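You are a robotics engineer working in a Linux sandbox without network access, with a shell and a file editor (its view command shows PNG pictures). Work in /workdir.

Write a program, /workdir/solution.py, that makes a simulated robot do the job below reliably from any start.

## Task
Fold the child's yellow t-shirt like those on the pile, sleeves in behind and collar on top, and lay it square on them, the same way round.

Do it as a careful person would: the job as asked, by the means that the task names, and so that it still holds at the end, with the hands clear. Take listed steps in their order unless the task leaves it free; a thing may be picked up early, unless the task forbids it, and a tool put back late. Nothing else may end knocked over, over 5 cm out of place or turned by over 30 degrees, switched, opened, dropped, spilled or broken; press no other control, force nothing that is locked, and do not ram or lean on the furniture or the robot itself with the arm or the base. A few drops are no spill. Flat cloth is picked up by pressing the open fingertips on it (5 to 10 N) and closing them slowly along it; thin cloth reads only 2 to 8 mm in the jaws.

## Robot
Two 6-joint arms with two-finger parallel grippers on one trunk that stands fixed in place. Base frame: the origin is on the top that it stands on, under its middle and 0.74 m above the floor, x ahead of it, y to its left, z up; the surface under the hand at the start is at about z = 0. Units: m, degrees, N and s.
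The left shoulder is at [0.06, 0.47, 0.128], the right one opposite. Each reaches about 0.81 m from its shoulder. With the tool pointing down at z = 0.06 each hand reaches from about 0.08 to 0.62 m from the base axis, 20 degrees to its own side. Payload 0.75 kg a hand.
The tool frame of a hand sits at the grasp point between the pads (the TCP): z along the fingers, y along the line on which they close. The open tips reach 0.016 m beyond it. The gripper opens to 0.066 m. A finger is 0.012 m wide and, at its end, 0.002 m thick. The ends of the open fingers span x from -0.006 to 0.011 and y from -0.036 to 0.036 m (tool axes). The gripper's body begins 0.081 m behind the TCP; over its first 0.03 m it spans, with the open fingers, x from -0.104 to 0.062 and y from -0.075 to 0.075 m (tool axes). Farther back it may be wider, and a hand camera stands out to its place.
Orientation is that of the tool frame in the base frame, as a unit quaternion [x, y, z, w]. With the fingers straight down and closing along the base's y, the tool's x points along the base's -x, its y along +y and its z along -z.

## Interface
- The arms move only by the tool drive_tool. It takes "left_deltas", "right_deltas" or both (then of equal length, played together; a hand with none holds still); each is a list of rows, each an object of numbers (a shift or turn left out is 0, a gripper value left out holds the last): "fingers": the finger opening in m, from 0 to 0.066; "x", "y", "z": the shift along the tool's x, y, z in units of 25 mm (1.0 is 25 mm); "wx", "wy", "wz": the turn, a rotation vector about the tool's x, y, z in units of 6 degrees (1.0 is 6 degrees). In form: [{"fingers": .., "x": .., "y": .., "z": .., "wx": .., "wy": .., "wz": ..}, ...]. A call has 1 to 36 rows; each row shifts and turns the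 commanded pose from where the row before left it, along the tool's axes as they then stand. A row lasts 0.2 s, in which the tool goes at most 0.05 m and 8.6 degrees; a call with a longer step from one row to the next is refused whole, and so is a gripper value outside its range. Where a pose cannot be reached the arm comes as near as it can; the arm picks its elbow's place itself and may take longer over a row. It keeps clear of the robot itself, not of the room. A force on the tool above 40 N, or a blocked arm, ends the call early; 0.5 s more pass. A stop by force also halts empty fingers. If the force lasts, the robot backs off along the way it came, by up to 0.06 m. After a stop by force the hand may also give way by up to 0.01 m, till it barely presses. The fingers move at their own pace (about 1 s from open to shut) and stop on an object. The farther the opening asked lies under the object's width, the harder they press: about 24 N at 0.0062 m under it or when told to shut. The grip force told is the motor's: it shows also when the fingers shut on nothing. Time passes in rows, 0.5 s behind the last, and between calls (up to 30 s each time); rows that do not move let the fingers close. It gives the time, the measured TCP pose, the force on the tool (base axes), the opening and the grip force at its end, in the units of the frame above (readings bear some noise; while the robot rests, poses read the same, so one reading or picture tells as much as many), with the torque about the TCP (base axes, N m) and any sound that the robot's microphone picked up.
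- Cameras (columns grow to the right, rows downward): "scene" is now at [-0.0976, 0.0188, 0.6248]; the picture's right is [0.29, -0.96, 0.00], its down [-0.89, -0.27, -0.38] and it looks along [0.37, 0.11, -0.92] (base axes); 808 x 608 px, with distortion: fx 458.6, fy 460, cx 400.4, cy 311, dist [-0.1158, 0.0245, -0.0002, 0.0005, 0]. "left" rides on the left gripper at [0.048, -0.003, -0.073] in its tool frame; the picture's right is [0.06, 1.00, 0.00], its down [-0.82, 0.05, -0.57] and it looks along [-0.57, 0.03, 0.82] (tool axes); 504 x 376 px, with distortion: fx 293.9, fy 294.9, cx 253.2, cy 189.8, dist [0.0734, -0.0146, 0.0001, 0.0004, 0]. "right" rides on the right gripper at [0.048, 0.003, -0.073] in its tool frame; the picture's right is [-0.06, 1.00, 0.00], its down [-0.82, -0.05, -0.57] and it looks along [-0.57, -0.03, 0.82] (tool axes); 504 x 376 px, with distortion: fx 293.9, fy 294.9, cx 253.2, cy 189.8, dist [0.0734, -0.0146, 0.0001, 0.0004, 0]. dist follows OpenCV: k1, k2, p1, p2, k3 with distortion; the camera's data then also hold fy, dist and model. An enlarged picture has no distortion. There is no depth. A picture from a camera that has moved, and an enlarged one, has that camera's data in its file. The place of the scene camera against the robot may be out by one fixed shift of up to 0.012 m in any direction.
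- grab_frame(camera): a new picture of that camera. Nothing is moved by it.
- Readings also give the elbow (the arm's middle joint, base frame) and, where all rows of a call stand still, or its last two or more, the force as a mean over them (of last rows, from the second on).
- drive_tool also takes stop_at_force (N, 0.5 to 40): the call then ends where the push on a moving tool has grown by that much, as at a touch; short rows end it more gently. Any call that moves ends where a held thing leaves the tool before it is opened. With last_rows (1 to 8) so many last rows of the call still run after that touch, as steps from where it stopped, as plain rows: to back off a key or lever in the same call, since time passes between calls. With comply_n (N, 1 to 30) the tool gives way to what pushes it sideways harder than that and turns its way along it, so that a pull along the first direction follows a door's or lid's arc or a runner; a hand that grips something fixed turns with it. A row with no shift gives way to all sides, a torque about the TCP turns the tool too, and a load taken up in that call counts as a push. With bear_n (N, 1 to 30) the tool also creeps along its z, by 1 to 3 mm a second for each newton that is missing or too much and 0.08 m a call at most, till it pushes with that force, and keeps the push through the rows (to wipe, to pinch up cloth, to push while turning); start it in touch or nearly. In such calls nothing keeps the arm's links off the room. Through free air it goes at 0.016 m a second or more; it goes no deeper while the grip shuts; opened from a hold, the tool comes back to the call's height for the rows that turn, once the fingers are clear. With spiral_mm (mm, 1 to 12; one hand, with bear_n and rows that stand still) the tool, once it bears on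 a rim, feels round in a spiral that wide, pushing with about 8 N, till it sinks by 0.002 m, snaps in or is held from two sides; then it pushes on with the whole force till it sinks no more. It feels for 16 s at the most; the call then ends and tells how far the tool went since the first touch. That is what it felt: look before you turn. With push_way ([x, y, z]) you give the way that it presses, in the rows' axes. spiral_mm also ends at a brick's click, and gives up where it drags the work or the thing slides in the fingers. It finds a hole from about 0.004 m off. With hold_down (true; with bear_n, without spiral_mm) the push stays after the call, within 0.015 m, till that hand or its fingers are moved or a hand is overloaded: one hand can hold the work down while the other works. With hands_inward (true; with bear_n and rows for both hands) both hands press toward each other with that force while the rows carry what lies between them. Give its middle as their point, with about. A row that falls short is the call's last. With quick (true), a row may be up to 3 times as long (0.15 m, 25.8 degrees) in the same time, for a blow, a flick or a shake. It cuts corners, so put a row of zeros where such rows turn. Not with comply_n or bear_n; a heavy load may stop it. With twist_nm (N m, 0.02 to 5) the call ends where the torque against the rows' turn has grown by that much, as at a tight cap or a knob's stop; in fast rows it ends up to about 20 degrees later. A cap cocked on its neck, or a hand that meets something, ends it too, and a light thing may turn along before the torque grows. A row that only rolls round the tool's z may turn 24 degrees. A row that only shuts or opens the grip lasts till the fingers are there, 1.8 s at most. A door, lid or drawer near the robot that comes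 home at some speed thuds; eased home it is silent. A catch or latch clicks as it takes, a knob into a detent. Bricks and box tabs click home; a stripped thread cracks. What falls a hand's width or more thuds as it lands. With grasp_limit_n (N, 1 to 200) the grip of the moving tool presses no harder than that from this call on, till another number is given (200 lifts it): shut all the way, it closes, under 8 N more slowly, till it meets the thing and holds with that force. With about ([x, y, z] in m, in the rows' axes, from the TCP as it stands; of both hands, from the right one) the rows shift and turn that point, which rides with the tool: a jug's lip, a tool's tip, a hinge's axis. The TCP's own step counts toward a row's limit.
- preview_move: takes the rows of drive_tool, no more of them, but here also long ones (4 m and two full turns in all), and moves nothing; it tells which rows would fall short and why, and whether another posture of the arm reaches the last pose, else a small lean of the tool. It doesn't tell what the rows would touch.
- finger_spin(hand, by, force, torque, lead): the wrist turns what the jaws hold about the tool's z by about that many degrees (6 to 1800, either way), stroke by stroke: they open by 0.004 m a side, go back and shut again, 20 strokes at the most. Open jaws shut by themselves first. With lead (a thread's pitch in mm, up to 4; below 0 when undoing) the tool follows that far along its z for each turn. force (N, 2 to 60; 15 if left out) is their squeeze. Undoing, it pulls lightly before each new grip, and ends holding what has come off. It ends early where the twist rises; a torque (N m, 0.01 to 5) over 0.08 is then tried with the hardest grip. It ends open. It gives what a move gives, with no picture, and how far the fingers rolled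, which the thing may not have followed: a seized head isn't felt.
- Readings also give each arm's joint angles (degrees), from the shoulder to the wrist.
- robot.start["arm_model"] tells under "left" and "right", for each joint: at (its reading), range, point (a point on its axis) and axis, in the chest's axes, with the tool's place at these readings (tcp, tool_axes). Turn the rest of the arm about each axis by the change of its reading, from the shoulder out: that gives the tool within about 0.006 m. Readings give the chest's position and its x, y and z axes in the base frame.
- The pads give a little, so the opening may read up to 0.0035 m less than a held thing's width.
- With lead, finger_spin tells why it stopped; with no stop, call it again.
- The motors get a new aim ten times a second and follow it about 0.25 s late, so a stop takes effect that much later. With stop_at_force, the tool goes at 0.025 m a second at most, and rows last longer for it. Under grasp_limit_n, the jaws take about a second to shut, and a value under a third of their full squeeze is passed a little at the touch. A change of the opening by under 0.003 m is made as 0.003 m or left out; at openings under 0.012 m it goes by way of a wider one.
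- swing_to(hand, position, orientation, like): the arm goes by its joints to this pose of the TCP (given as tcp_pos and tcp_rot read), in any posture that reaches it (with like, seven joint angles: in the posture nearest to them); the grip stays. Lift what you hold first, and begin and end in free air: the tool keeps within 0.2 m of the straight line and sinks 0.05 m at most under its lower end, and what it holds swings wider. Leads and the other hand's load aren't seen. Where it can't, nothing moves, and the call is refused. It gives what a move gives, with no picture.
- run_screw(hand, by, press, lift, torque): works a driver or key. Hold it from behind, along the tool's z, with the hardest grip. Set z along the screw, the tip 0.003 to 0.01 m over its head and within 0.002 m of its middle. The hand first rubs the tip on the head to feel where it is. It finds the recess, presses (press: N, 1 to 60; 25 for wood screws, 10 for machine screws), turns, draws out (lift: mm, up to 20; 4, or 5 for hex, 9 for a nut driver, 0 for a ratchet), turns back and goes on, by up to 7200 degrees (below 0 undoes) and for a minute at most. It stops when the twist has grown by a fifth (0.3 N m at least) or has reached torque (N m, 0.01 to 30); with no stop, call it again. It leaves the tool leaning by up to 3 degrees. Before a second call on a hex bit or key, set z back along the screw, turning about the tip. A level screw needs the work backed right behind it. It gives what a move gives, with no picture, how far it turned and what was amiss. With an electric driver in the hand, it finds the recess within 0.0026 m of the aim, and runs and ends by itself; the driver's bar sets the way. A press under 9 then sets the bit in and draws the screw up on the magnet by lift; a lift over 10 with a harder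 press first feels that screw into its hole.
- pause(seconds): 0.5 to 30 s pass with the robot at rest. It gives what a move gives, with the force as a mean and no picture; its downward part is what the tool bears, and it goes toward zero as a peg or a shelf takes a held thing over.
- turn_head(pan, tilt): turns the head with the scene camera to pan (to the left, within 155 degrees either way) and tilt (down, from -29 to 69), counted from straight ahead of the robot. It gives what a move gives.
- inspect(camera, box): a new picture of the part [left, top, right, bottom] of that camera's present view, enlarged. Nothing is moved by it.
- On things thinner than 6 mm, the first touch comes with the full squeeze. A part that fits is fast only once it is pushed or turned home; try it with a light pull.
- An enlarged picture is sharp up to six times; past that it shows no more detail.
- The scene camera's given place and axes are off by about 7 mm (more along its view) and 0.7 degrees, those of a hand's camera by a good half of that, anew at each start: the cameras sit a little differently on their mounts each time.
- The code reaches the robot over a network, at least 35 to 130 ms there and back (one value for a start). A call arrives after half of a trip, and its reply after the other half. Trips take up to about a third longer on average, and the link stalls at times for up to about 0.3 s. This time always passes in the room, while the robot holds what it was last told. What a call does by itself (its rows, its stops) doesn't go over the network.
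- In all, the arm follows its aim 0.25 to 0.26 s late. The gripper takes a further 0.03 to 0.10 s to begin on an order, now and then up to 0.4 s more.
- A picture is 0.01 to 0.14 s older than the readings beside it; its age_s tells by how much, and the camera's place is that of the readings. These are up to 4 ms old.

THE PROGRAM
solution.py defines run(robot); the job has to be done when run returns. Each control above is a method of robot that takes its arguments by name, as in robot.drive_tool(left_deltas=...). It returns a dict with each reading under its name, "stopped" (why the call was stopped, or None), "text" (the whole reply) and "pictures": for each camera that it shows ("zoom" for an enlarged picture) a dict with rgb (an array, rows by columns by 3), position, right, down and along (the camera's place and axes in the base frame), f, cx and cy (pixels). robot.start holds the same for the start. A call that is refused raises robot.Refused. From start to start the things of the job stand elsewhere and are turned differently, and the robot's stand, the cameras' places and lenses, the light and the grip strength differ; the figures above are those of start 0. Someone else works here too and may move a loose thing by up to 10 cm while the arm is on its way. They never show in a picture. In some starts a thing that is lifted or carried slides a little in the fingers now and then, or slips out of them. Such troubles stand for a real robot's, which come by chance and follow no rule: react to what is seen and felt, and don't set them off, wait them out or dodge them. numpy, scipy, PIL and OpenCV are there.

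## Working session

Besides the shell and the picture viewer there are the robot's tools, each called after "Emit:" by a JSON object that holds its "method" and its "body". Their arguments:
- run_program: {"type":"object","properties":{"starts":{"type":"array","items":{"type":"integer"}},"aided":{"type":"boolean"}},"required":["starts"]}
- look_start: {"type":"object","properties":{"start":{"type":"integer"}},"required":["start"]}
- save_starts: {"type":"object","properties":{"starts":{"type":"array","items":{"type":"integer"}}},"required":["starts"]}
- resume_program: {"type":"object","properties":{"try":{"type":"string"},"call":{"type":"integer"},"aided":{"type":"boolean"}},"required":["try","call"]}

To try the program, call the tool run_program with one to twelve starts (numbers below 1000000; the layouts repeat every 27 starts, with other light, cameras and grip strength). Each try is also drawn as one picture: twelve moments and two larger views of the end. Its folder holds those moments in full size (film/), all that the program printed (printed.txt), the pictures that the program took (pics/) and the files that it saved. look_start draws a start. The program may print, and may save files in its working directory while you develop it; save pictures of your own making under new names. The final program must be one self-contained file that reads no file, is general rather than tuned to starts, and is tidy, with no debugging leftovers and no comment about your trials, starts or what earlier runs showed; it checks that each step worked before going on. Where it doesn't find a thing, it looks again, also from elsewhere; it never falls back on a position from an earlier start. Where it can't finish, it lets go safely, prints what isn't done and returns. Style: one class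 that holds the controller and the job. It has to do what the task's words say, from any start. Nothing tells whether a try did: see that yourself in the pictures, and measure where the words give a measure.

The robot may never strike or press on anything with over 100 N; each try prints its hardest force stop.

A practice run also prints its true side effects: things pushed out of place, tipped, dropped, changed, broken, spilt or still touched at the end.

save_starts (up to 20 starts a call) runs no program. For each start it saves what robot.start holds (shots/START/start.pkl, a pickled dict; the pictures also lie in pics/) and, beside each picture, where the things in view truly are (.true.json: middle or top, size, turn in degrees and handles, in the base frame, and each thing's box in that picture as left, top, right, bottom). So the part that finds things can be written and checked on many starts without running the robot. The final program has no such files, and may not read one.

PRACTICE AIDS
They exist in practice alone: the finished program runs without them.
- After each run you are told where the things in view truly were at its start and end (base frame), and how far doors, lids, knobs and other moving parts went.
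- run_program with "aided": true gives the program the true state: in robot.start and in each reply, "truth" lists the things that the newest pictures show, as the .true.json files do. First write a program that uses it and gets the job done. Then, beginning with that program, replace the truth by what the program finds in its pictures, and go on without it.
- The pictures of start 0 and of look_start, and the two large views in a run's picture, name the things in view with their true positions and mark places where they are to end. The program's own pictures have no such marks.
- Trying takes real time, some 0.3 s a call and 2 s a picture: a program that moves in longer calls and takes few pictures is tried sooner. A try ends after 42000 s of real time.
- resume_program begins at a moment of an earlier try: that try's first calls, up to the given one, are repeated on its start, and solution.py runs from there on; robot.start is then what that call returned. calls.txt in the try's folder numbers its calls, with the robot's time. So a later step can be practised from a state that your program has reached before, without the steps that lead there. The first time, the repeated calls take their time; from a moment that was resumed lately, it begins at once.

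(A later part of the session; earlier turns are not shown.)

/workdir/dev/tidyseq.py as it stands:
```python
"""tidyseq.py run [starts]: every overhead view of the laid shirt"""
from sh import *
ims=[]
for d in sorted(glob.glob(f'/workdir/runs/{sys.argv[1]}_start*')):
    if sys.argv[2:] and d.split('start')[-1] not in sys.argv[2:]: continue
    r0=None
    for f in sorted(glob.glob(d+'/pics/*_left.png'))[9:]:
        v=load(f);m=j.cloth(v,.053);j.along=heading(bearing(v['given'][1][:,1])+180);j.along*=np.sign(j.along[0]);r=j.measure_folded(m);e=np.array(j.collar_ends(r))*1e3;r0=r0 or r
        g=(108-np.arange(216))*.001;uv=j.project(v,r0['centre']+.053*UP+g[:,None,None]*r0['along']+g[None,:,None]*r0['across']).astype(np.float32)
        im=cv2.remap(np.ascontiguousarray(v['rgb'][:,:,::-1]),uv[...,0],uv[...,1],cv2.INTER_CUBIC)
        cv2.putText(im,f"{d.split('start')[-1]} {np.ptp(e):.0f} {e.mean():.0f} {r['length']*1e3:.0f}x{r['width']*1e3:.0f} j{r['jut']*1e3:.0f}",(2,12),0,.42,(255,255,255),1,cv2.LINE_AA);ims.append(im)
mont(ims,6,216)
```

View /workdir/m_seq.png

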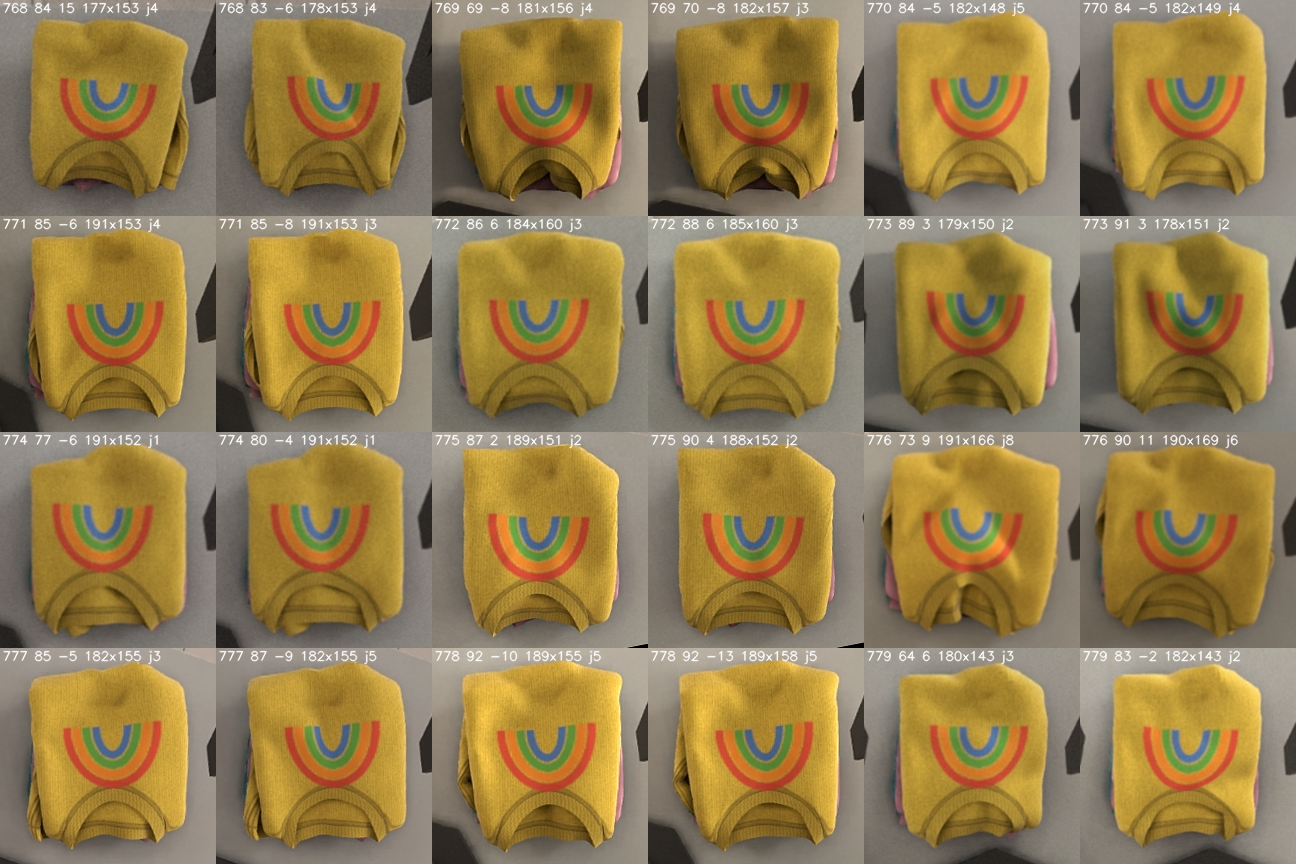

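View /workdir/m.png

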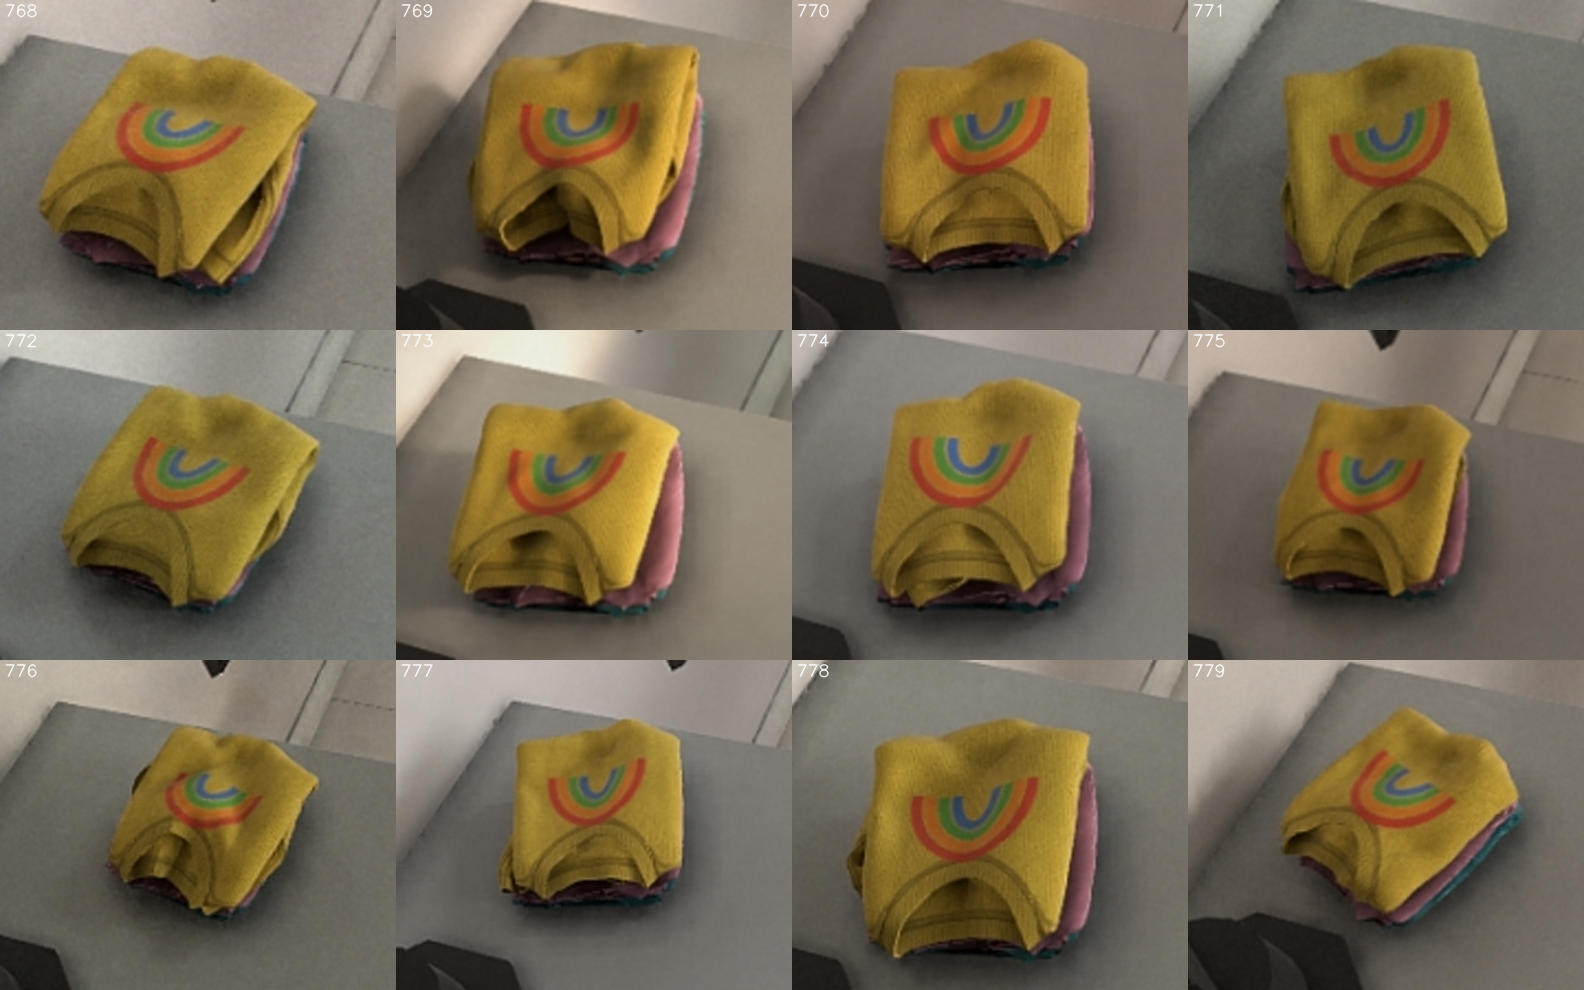

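Emit:
{"method": "run_program", "body": {"starts": [780,781,782,783,784,785,786,787,788,789,790,791]}}

```text
start 780: the program ran to its end; ended at 205 s after 152 calls; force stops 0; side effects: none; picture: runs/121_start780/film.png
truly, at the start (base frame, m): yellow t-shirt middle [0.241, 0.02, 0.002], its own corners (two of the hem, then the upper outer ends) [[0.423, 0.155, 0.002], [0.424, -0.114, 0.005], [0.154, -0.189, 0.003], [0.153, 0.229, 0.003]], the middle of its top edge [0.081, 0.02, 0.002], 100% lying open; folded pink t-shirt middle [0.255, 0.344, 0.03], turned 96.0 degrees; folded teal t-shirt middle [0.255, 0.35, 0.01], turned 93.0 degrees
truly, at the end (base frame, m): yellow t-shirt middle [0.265, 0.344, 0.055], its own corners (two of the hem, then the upper outer ends) [[0.19, 0.298, 0.042], [0.171, 0.396, 0.048], [0.266, 0.3, 0.065], [0.247, 0.387, 0.058]], the middle of its top edge [0.174, 0.342, 0.042], 27% lying open; folded pink t-shirt middle [0.255, 0.344, 0.03], turned 96.0 degrees; folded teal t-shirt middle [0.255, 0.35, 0.01], turned 93.0 degrees
The shirt lies folded on the pile.

start 781: the program ran to its end; ended at 205 s after 149 calls; force stops 0; side effects: none; picture: runs/121_start781/film.png
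truly, at the start (base frame, m): yellow t-shirt middle [0.241, 0.02, 0.002], its own corners (two of the hem, then the upper outer ends) [[0.424, 0.155, 0.002], [0.423, -0.114, 0.005], [0.154, -0.189, 0.003], [0.154, 0.229, 0.003]], the middle of its top edge [0.081, 0.02, 0.002], 100% lying open; folded pink t-shirt middle [0.325, 0.377, 0.03], turned 87.0 degrees; folded teal t-shirt middle [0.329, 0.389, 0.01], turned 84.0 degrees
truly, at the end (base frame, m): yellow t-shirt middle [0.333, 0.375, 0.056], its own corners (two of the hem, then the upper outer ends) [[0.258, 0.338, 0.042], [0.244, 0.435, 0.036], [0.334, 0.352, 0.063], [0.324, 0.419, 0.063]], the middle of its top edge [0.243, 0.371, 0.042], 27% lying open; folded pink t-shirt middle [0.325, 0.377, 0.03], turned 87.0 degrees; folded teal t-shirt middle [0.329, 0.389, 0.01], turned 84.0 degrees
The shirt lies folded on the pile.

start 782: the program ran to its end; ended at 239 s after 164 calls; force stops 0; side effects: none; picture: runs/121_start782/film.png
truly, at the start (base frame, m): yellow t-shirt middle [0.241, 0.02, 0.002], its own corners (two of the hem, then the upper outer ends) [[0.424, 0.155, 0.002], [0.423, -0.114, 0.005], [0.154, -0.189, 0.003], [0.154, 0.229, 0.003]], the middle of its top edge [0.081, 0.02, 0.002], 100% lying open; folded pink t-shirt middle [0.299, 0.347, 0.03], turned 82.0 degrees; folded teal t-shirt middle [0.304, 0.362, 0.01], turned 79.0 degrees
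truly, at the end (base frame, m): yellow t-shirt middle [0.311, 0.357, 0.054], its own corners (two of the hem, then the upper outer ends) [[0.229, 0.337, 0.042], [0.232, 0.445, 0.032], [0.297, 0.319, 0.065], [0.3, 0.39, 0.057]], the middle of its top edge [0.225, 0.378, 0.042], 28% lying open; folded pink t-shirt middle [0.299, 0.347, 0.03], turned 82.0 degrees; folded teal t-shirt middle [0.304, 0.362, 0.01], turned 79.0 degrees
The shirt lies folded on the pile.

start 783: the program ran to its end; ended at 217 s after 155 calls; force stops 0; side effects: none; picture: runs/121_start783/film.png
truly, at the start (base frame, m): yellow t-shirt middle [0.241, 0.02, 0.002], its own corners (two of the hem, then the upper outer ends) [[0.424, 0.155, 0.002], [0.423, -0.114, 0.005], [0.154, -0.189, 0.003], [0.154, 0.229, 0.003]], the middle of its top edge [0.081, 0.02, 0.002], 100% lying open; folded pink t-shirt middle [0.295, 0.366, 0.03], turned 113.0 degrees; folded teal t-shirt middle [0.295, 0.369, 0.01], turned 110.0 degrees
truly, at the end (base frame, m): yellow t-shirt middle [0.307, 0.369, 0.057], its own corners (two of the hem, then the upper outer ends) [[0.233, 0.302, 0.043], [0.252, 0.366, 0.042], [0.31, 0.339, 0.061], [0.28, 0.405, 0.067]], the middle of its top edge [0.222, 0.341, 0.042], 26% lying open; folded pink t-shirt middle [0.295, 0.366, 0.03], turned 113.0 degrees; folded teal t-shirt middle [0.295, 0.369, 0.01], turned 110.0 degrees
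The shirt lies folded on the pile.

start 784: the program ran to its end; ended at 194 s after 152 calls; force stops 0; side effects: none; picture: runs/121_start784/film.png
truly, at the start (base frame, m): yellow t-shirt middle [0.241, 0.02, 0.002], its own corners (two of the hem, then the upper outer ends) [[0.423, 0.155, 0.002], [0.424, -0.114, 0.005], [0.154, -0.189, 0.003], [0.153, 0.229, 0.003]], the middle of its top edge [0.081, 0.02, 0.002], 100% lying open; folded pink t-shirt middle [0.255, 0.354, 0.03], turned 64.0 degrees; folded teal t-shirt middle [0.262, 0.363, 0.01], turned 62.0 degrees
truly, at the end (base frame, m): yellow t-shirt middle [0.265, 0.351, 0.056], its own corners (two of the hem, then the upper outer ends) [[0.172, 0.361, 0.043], [0.211, 0.42, 0.047], [0.233, 0.32, 0.063], [0.276, 0.392, 0.058]], the middle of its top edge [0.19, 0.398, 0.042], 26% lying open; folded pink t-shirt middle [0.255, 0.354, 0.03], turned 64.0 degrees; folded teal t-shirt middle [0.262, 0.363, 0.01], turned 62.0 degrees
The shirt lies folded on the pile.

start 785: the program ran to its end; ended at 194 s after 143 calls; force stops 0; side effects: none; picture: runs/121_start785/film.png
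truly, at the start (base frame, m): yellow t-shirt middle [0.241, 0.02, 0.002], its own corners (two of the hem, then the upper outer ends) [[0.423, 0.155, 0.002], [0.424, -0.114, 0.005], [0.154, -0.189, 0.003], [0.153, 0.229, 0.003]], the middle of its top edge [0.081, 0.02, 0.002], 100% lying open; folded pink t-shirt middle [0.312, 0.305, 0.03], turned 93.0 degrees; folded teal t-shirt middle [0.313, 0.313, 0.01], turned 91.0 degrees
truly, at the end (base frame, m): yellow t-shirt middle [0.319, 0.301, 0.056], its own corners (two of the hem, then the upper outer ends) [[0.239, 0.279, 0.042], [0.229, 0.346, 0.05], [0.311, 0.273, 0.059], [0.306, 0.331, 0.051]], the middle of its top edge [0.234, 0.305, 0.045], 27% lying open; folded pink t-shirt middle [0.312, 0.305, 0.03], turned 93.0 degrees; folded teal t-shirt middle [0.313, 0.313, 0.01], turned 91.0 degrees
The shirt lies folded on the pile.

start 786: the program ran to its end; ended at 200 s after 154 calls; force stops 0; side effects: none; picture: runs/121_start786/film.png
truly, at the start (base frame, m): yellow t-shirt middle [0.241, 0.02, 0.002], its own corners (two of the hem, then the upper outer ends) [[0.423, 0.155, 0.002], [0.424, -0.114, 0.005], [0.154, -0.189, 0.003], [0.153, 0.229, 0.003]], the middle of its top edge [0.081, 0.02, 0.002], 100% lying open; folded pink t-shirt middle [0.28, 0.391, 0.03], turned 115.0 degrees; folded teal t-shirt middle [0.279, 0.394, 0.01], turned 112.0 degrees
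truly, at the end (base frame, m): yellow t-shirt middle [0.289, 0.388, 0.055], its own corners (two of the hem, then the upper outer ends) [[0.211, 0.33, 0.046], [0.185, 0.406, 0.05], [0.305, 0.349, 0.06], [0.268, 0.419, 0.054]], the middle of its top edge [0.208, 0.352, 0.05], 28% lying open; folded pink t-shirt middle [0.28, 0.391, 0.03], turned 115.0 degrees; folded teal t-shirt middle [0.279, 0.394, 0.01], turned 112.0 degrees
The shirt lies folded on the pile.

start 787: the program ran to its end; ended at 225 s after 166 calls; force stops 0; side effects: none; picture: runs/121_start787/film.png
truly, at the start (base frame, m): yellow t-shirt middle [0.241, 0.02, 0.002], its own corners (two of the hem, then the upper outer ends) [[0.423, 0.155, 0.002], [0.424, -0.114, 0.005], [0.154, -0.189, 0.003], [0.153, 0.229, 0.003]], the middle of its top edge [0.081, 0.02, 0.002], 100% lying open; folded pink t-shirt middle [0.275, 0.416, 0.03], turned 65.0 degrees; folded teal t-shirt middle [0.282, 0.425, 0.01], turned 62.0 degrees
truly, at the end (base frame, m): yellow t-shirt middle [0.281, 0.414, 0.056], its own corners (two of the hem, then the upper outer ends) [[0.177, 0.412, 0.042], [0.246, 0.496, 0.043], [0.258, 0.382, 0.063], [0.278, 0.454, 0.068]], the middle of its top edge [0.207, 0.461, 0.042], 27% lying open; folded pink t-shirt middle [0.275, 0.416, 0.03], turned 65.0 degrees; folded teal t-shirt middle [0.282, 0.425, 0.01], turned 62.0 degrees
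The shirt lies folded on the pile.

start 788: the program ran to its end; ended at 260 s after 175 calls; force stops 0; side effects: none; picture: runs/121_start788/film.png
truly, at the start (base frame, m): yellow t-shirt middle [0.241, 0.02, 0.002], its own corners (two of the hem, then the upper outer ends) [[0.424, 0.155, 0.002], [0.423, -0.114, 0.005], [0.154, -0.189, 0.003], [0.154, 0.229, 0.003]], the middle of its top edge [0.081, 0.02, 0.002], 100% lying open; folded pink t-shirt middle [0.247, 0.363, 0.03], turned 126.0 degrees; folded teal t-shirt middle [0.246, 0.374, 0.01], turned 123.0 degrees
truly, at the end (base frame, m): yellow t-shirt middle [0.256, 0.366, 0.056], its own corners (two of the hem, then the upper outer ends) [[0.21, 0.303, 0.042], [0.179, 0.353, 0.044], [0.271, 0.319, 0.064], [0.217, 0.388, 0.067]], the middle of its top edge [0.183, 0.308, 0.042], 27% lying open; folded pink t-shirt middle [0.247, 0.363, 0.03], turned 126.0 degrees; folded teal t-shirt middle [0.246, 0.374, 0.01], turned 123.0 degrees
The shirt lies folded on the pile.

start 789: the program ran to its end; ended at 200 s after 148 calls; force stops 0; side effects: none; picture: runs/121_start789/film.png
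truly, at the start (base frame, m): yellow t-shirt middle [0.241, 0.02, 0.002], its own corners (two of the hem, then the upper outer ends) [[0.423, 0.155, 0.002], [0.424, -0.114, 0.005], [0.154, -0.189, 0.003], [0.153, 0.229, 0.003]], the middle of its top edge [0.081, 0.02, 0.002], 100% lying open; folded pink t-shirt middle [0.298, 0.396, 0.03], turned 106.0 degrees; folded teal t-shirt middle [0.298, 0.399, 0.01], turned 103.0 degrees
truly, at the end (base frame, m): yellow t-shirt middle [0.309, 0.399, 0.055], its own corners (two of the hem, then the upper outer ends) [[0.24, 0.333, 0.044], [0.229, 0.442, 0.044], [0.303, 0.358, 0.061], [0.274, 0.441, 0.06]], the middle of its top edge [0.22, 0.387, 0.042], 27% lying open; folded pink t-shirt middle [0.298, 0.396, 0.03], turned 106.0 degrees; folded teal t-shirt middle [0.298, 0.399, 0.01], turned 103.0 degrees
The shirt lies folded on the pile.

start 790: the program ran to its end; ended at 217 s after 150 calls; force stops 0; side effects: none; picture: runs/121_start790/film.png
truly, at the start (base frame, m): yellow t-shirt middle [0.241, 0.02, 0.002], its own corners (two of the hem, then the upper outer ends) [[0.424, 0.155, 0.002], [0.423, -0.114, 0.005], [0.154, -0.189, 0.003], [0.154, 0.229, 0.003]], the middle of its top edge [0.081, 0.02, 0.002], 100% lying open; folded pink t-shirt middle [0.306, 0.344, 0.03], turned 112.0 degrees; folded teal t-shirt middle [0.306, 0.347, 0.01], turned 109.0 degrees
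truly, at the end (base frame, m): yellow t-shirt middle [0.315, 0.351, 0.055], its own corners (two of the hem, then the upper outer ends) [[0.239, 0.295, 0.042], [0.201, 0.376, 0.047], [0.327, 0.309, 0.061], [0.292, 0.385, 0.056]], the middle of its top edge [0.23, 0.318, 0.046], 28% lying open; folded pink t-shirt middle [0.306, 0.344, 0.03], turned 112.0 degrees; folded teal t-shirt middle [0.306, 0.347, 0.01], turned 109.0 degrees
The shirt lies folded on the pile.

start 791: the program ran to its end; ended at 205 s after 151 calls; force stops 0; side effects: none; picture: runs/121_start791/film.png
truly, at the start (base frame, m): yellow t-shirt middle [0.241, 0.02, 0.002], its own corners (two of the hem, then the upper outer ends) [[0.424, 0.155, 0.002], [0.423, -0.114, 0.005], [0.154, -0.189, 0.003], [0.154, 0.229, 0.003]], the middle of its top edge [0.081, 0.02, 0.002], 100% lying open; folded pink t-shirt middle [0.237, 0.358, 0.03], turned 66.0 degrees; folded teal t-shirt middle [0.244, 0.368, 0.01], turned 64.0 degrees
truly, at the end (base frame, m): yellow t-shirt middle [0.252, 0.35, 0.056], its own corners (two of the hem, then the upper outer ends) [[0.164, 0.329, 0.042], [0.21, 0.408, 0.042], [0.232, 0.319, 0.055], [0.249, 0.395, 0.069]], the middle of its top edge [0.171, 0.393, 0.042], 28% lying open; folded pink t-shirt middle [0.237, 0.358, 0.03], turned 66.0 degrees; folded teal t-shirt middle [0.244, 0.368, 0.01], turned 64.0 degrees
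The shirt lies folded on the pile.
```

```bash
cd /workdir/dev && md5sum ../solution.py core.py && cat > /tmp/t121.txt <<'E'
{780:((255,344),96,(265,344),(174,342),(190,298),(171,396)),
781:((325,377),87,(333,375),(243,371),(258,338),(244,435)),
782:((299,347),82,(311,357),(225,378),(229,337),(232,445)),
783:((295,366),113,(307,369),(222,341),(233,302),(252,366)),
784:((255,354),64,(265,351),(190,398),(172,361),(211,420)),
785:((312,305),93,(319,301),(234,305),(239,279),(229,346)),
786:((280,391),115,(289,388),(208,352),(211,330),(185,406)),
787:((275,416),65,(281,414),(207,461),(177,412),(246,496)),
788:((247,363),126,(256,366),(183,308),(210,303),(179,353)),
789:((298,396),106,(309,399),(220,387),(240,333),(229,442)),
790:((306,344),112,(315,351),(230,318),(239,295),(201,376)),
791:((237,358),66,(252,350),(171,393),(164,329),(210,408))}
E
python3 tidyseq.py 121; cp ../m.png ../m_seq.png; python3 edges.py 121 /tmp/t121.txt; python3 un.py 121
```

```text
468abf0dab4aad9989637665dea5c925  ../solution.py
468abf0dab4aad9989637665dea5c925  core.py
780 collar -5 fold +6 right +3 left +2 twist -0 | collar -4 fold +5 right -4 left -4 twist -3 | jut 4 neck off +3 hem across -39,+60 along -69,-78
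781 collar -9 fold +1 right +2 left -3 twist +3 | collar -8 fold +1 right +1 left -4 twist +2 | jut 3 neck off -5 hem across -42,+54 along -65,-84
782 collar -0 fold +3 right +10 left +14 twist -4 | collar -0 fold +2 right +9 left +14 twist -5 | jut 3 neck off +2 hem across -20,+88 along -68,-80
783 collar -5 fold +12 right +2 left -2 twist +2 | collar -5 fold +12 right +2 left -2 twist +2 | jut 2 neck off +9 hem across -35,+17 along -82,-40
784 collar -5 fold -2 right +7 left -10 twist -3 | collar -3 fold +0 right +12 left -7 twist -0 | jut 2 neck off +9 hem across -30,+40 along -78,-68
785 collar -5 fold -1 right -11 left -4 twist -7 | collar -4 fold -0 right -8 left -3 twist -5 | jut 3 neck off +0 hem across -22,+45 along -74,-81
786 collar -5 fold -8 right +1 left +1 twist -2 | collar -7 fold -7 right -8 left -4 twist -7 | jut 4 neck off -8 hem across -26,+54 along -88,-80
787 collar -10 fold +0 right -7 left -4 twist -6 | collar -7 fold +0 right -0 left -0 twist -2 | jut 4 neck off +7 hem across -45,+60 along -87,-60
788 collar -9 fold -4 right -8 left -12 twist -6 | collar -7 fold -3 right -1 left -8 twist -3 | jut 3 neck off -9 hem across -27,+32 along -65,-61
789 collar -6 fold +2 right -1 left -6 twist -5 | collar -5 fold +2 right +3 left -5 twist -3 | jut 2 neck off +7 hem across -45,+63 along -73,-54
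790 collar -6 fold +9 right +3 left +3 twist +1 | collar -5 fold +9 right +2 left +2 twist -0 | jut 4 neck off +2 hem across -20,+69 along -80,-85
791 collar -3 fold +7 right +6 left +8 twist +3 | collar +1 fold +5 right -1 left -6 twist -3 | jut 8 neck off +1 hem across -56,+35 along -55,-45
780 186x163 fill 0.87 ang 8
781 185x156 fill 0.87 ang 0
782 182x161 fill 0.89 ang -11
783 196x157 fill 0.85 ang 26
784 182x143 fill 0.88 ang -28
785 183x166 fill 0.86 ang 0
786 174x164 fill 0.87 ang 26
787 183x164 fill 0.86 ang -32
788 182x155 fill 0.87 ang 33
789 182x152 fill 0.89 ang 10
790 189x164 fill 0.87 ang 25
791 183x158 fill 0.86 ang -18
```

View /workdir/m_seq.png

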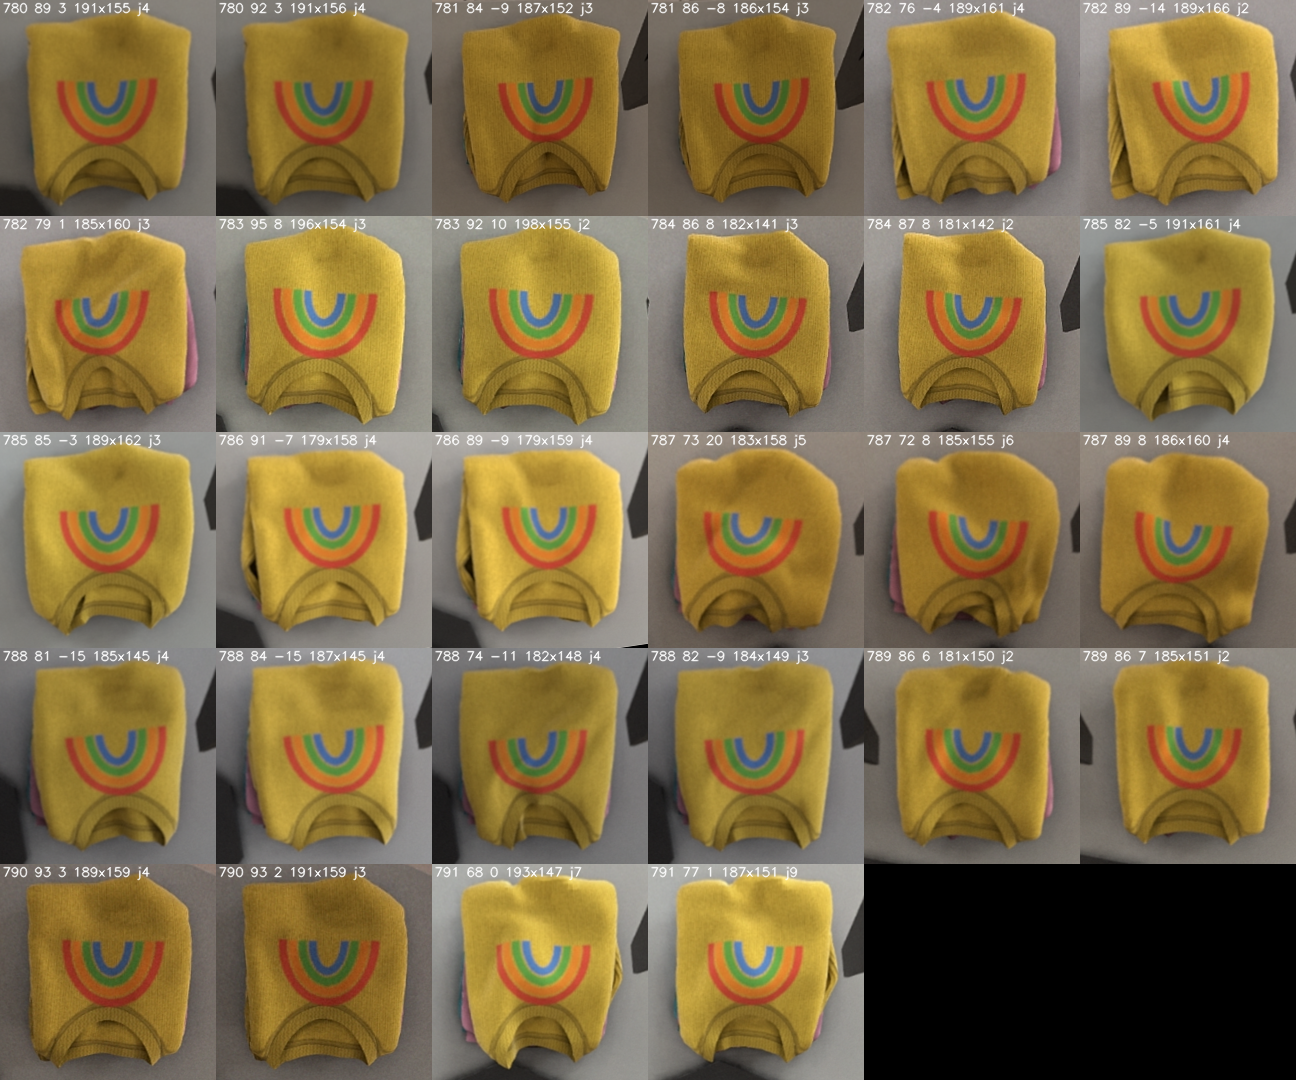

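View /workdir/m_un.png

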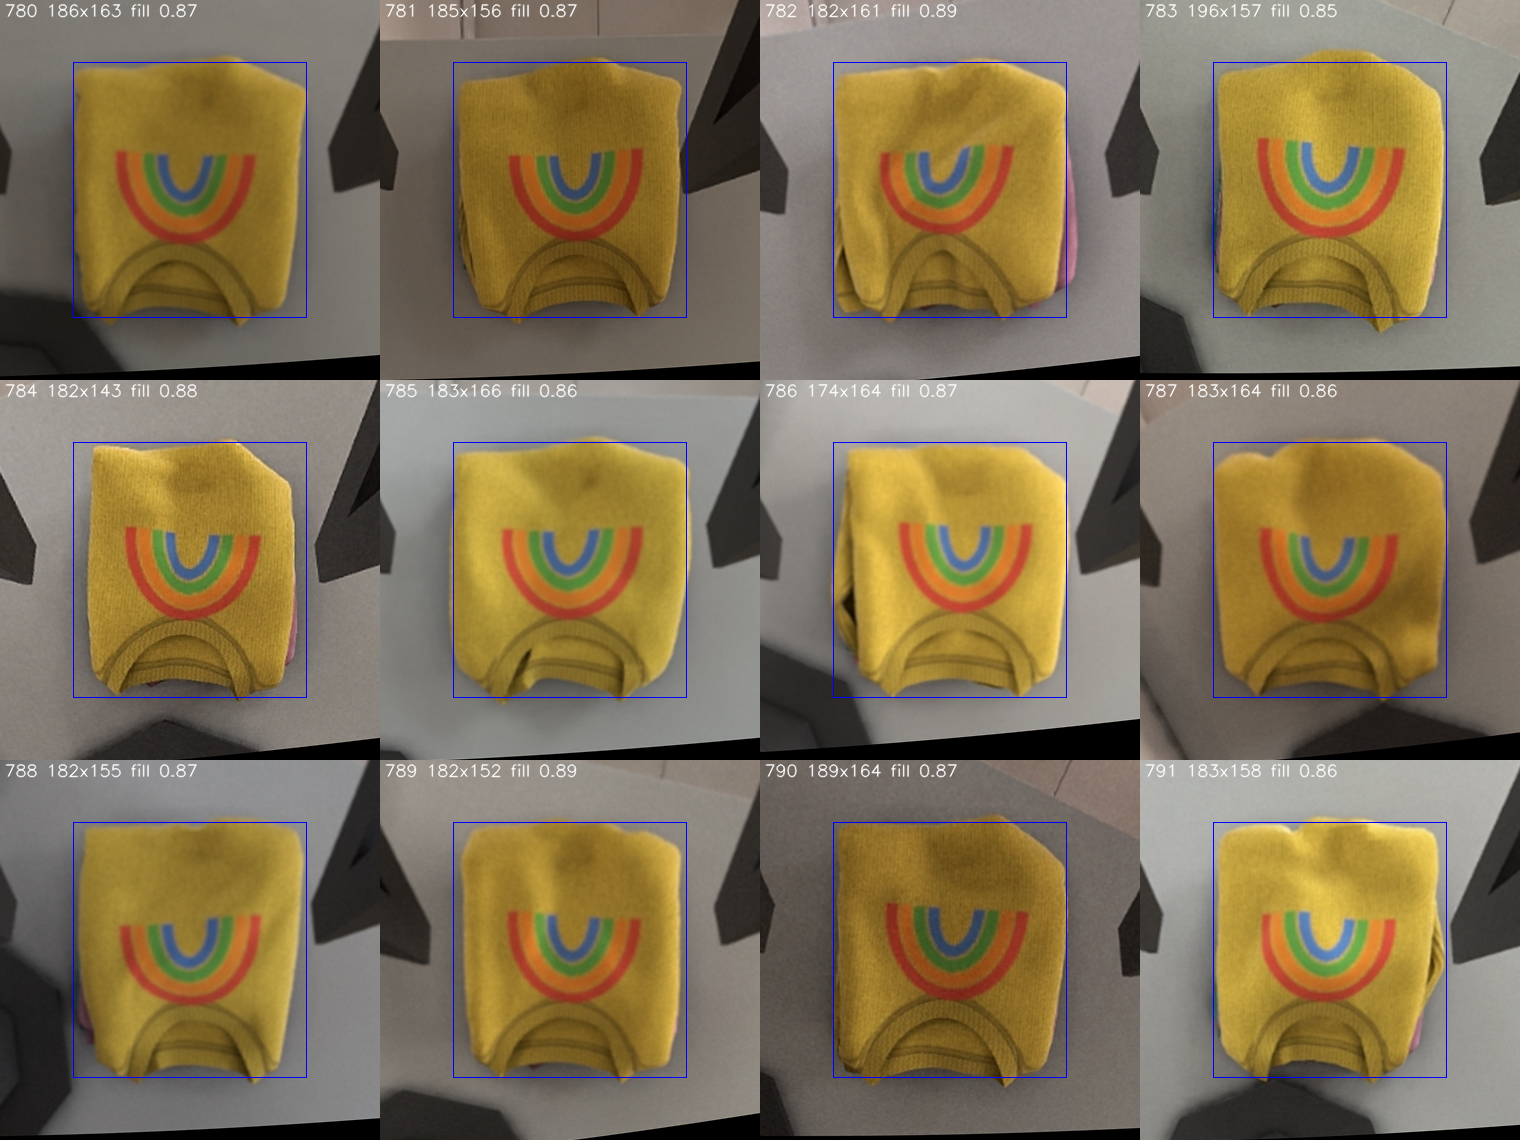

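```bash
cd /workdir && md5sum solution.py dev/core.py dev/core_120.py && wc -l solution.py && head -c 1500 /tmp/t121.txt && ls | head -50
```

```text
468abf0dab4aad9989637665dea5c925  solution.py
468abf0dab4aad9989637665dea5c925  dev/core.py
468abf0dab4aad9989637665dea5c925  dev/core_120.py
953 solution.py
{780:((255,344),96,(265,344),(174,342),(190,298),(171,396)),
781:((325,377),87,(333,375),(243,371),(258,338),(244,435)),
782:((299,347),82,(311,357),(225,378),(229,337),(232,445)),
783:((295,366),113,(307,369),(222,341),(233,302),(252,366)),
784:((255,354),64,(265,351),(190,398),(172,361),(211,420)),
785:((312,305),93,(319,301),(234,305),(239,279),(229,346)),
786:((280,391),115,(289,388),(208,352),(211,330),(185,406)),
787:((275,416),65,(281,414),(207,461),(177,412),(246,496)),
788:((247,363),126,(256,366),(183,308),(210,303),(179,353)),
789:((298,396),106,(309,399),(220,387),(240,333),(229,442)),
790:((306,344),112,(315,351),(230,318),(239,295),(201,376)),
791:((237,358),66,(252,350),(171,393),(164,329),(210,408))}
__pycache__
c.png
dev
m.png
m_end.png
m_over.png
m_pack.png
m_pic.png
m_seq.png
m_strip.png
m_un.png
pics
runs
shots
solution.py
start0
```

Emit:
{"method": "run_program", "body": {"starts": [792,793,794]}}

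```text
start 792: the program ran to its end; ended at 208 s after 146 calls; force stops 0; side effects: none; picture: runs/122_start792/film.png
truly, at the start (base frame, m): yellow t-shirt middle [0.241, 0.02, 0.002], its own corners (two of the hem, then the upper outer ends) [[0.423, 0.155, 0.002], [0.424, -0.114, 0.005], [0.154, -0.189, 0.003], [0.153, 0.229, 0.003]], the middle of its top edge [0.081, 0.02, 0.002], 100% lying open; folded pink t-shirt middle [0.264, 0.353, 0.03], turned 60.0 degrees; folded teal t-shirt middle [0.272, 0.359, 0.01], turned 58.0 degrees
truly, at the end (base frame, m): yellow t-shirt middle [0.271, 0.341, 0.054], its own corners (two of the hem, then the upper outer ends) [[0.173, 0.348, 0.042], [0.223, 0.447, 0.045], [0.247, 0.316, 0.059], [0.286, 0.38, 0.056]], the middle of its top edge [0.188, 0.372, 0.052], 28% lying open; folded pink t-shirt middle [0.264, 0.353, 0.03], turned 60.0 degrees; folded teal t-shirt middle [0.272, 0.359, 0.01], turned 58.0 degrees
The shirt lies folded on the pile.

start 793: the program ran to its end; ended at 204 s after 157 calls; force stops 0; side effects: none; picture: runs/122_start793/film.png
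truly, at the start (base frame, m): yellow t-shirt middle [0.241, 0.02, 0.002], its own corners (two of the hem, then the upper outer ends) [[0.424, 0.155, 0.002], [0.423, -0.114, 0.005], [0.154, -0.189, 0.003], [0.154, 0.229, 0.003]], the middle of its top edge [0.081, 0.02, 0.002], 100% lying open; folded pink t-shirt middle [0.279, 0.386, 0.03], turned 71.0 degrees; folded teal t-shirt middle [0.285, 0.399, 0.01], turned 68.0 degrees
truly, at the end (base frame, m): yellow t-shirt middle [0.288, 0.383, 0.056], its own corners (two of the hem, then the upper outer ends) [[0.194, 0.365, 0.042], [0.237, 0.464, 0.053], [0.267, 0.348, 0.061], [0.278, 0.431, 0.062]], the middle of its top edge [0.196, 0.399, 0.042], 28% lying open; folded pink t-shirt middle [0.279, 0.386, 0.03], turned 71.0 degrees; folded teal t-shirt middle [0.285, 0.399, 0.01], turned 68.0 degrees
The shirt lies folded on the pile.

start 794: the program ran to its end; ended at 213 s after 151 calls; force stops 0; side effects: none; picture: runs/122_start794/film.png
truly, at the start (base frame, m): yellow t-shirt middle [0.241, 0.02, 0.002], its own corners (two of the hem, then the upper outer ends) [[0.424, 0.155, 0.002], [0.423, -0.114, 0.005], [0.154, -0.189, 0.003], [0.154, 0.229, 0.003]], the middle of its top edge [0.081, 0.02, 0.002], 100% lying open; folded pink t-shirt middle [0.259, 0.346, 0.03], turned 111.0 degrees; folded teal t-shirt middle [0.259, 0.35, 0.01], turned 108.0 degrees
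truly, at the end (base frame, m): yellow t-shirt middle [0.271, 0.351, 0.056], its own corners (two of the hem, then the upper outer ends) [[0.199, 0.303, 0.042], [0.195, 0.368, 0.044], [0.288, 0.307, 0.062], [0.242, 0.379, 0.066]], the middle of its top edge [0.18, 0.326, 0.042], 27% lying open; folded pink t-shirt middle [0.259, 0.346, 0.03], turned 111.0 degrees; folded teal t-shirt middle [0.259, 0.35, 0.01], turned 108.0 degrees
The shirt lies folded on the pile.
```

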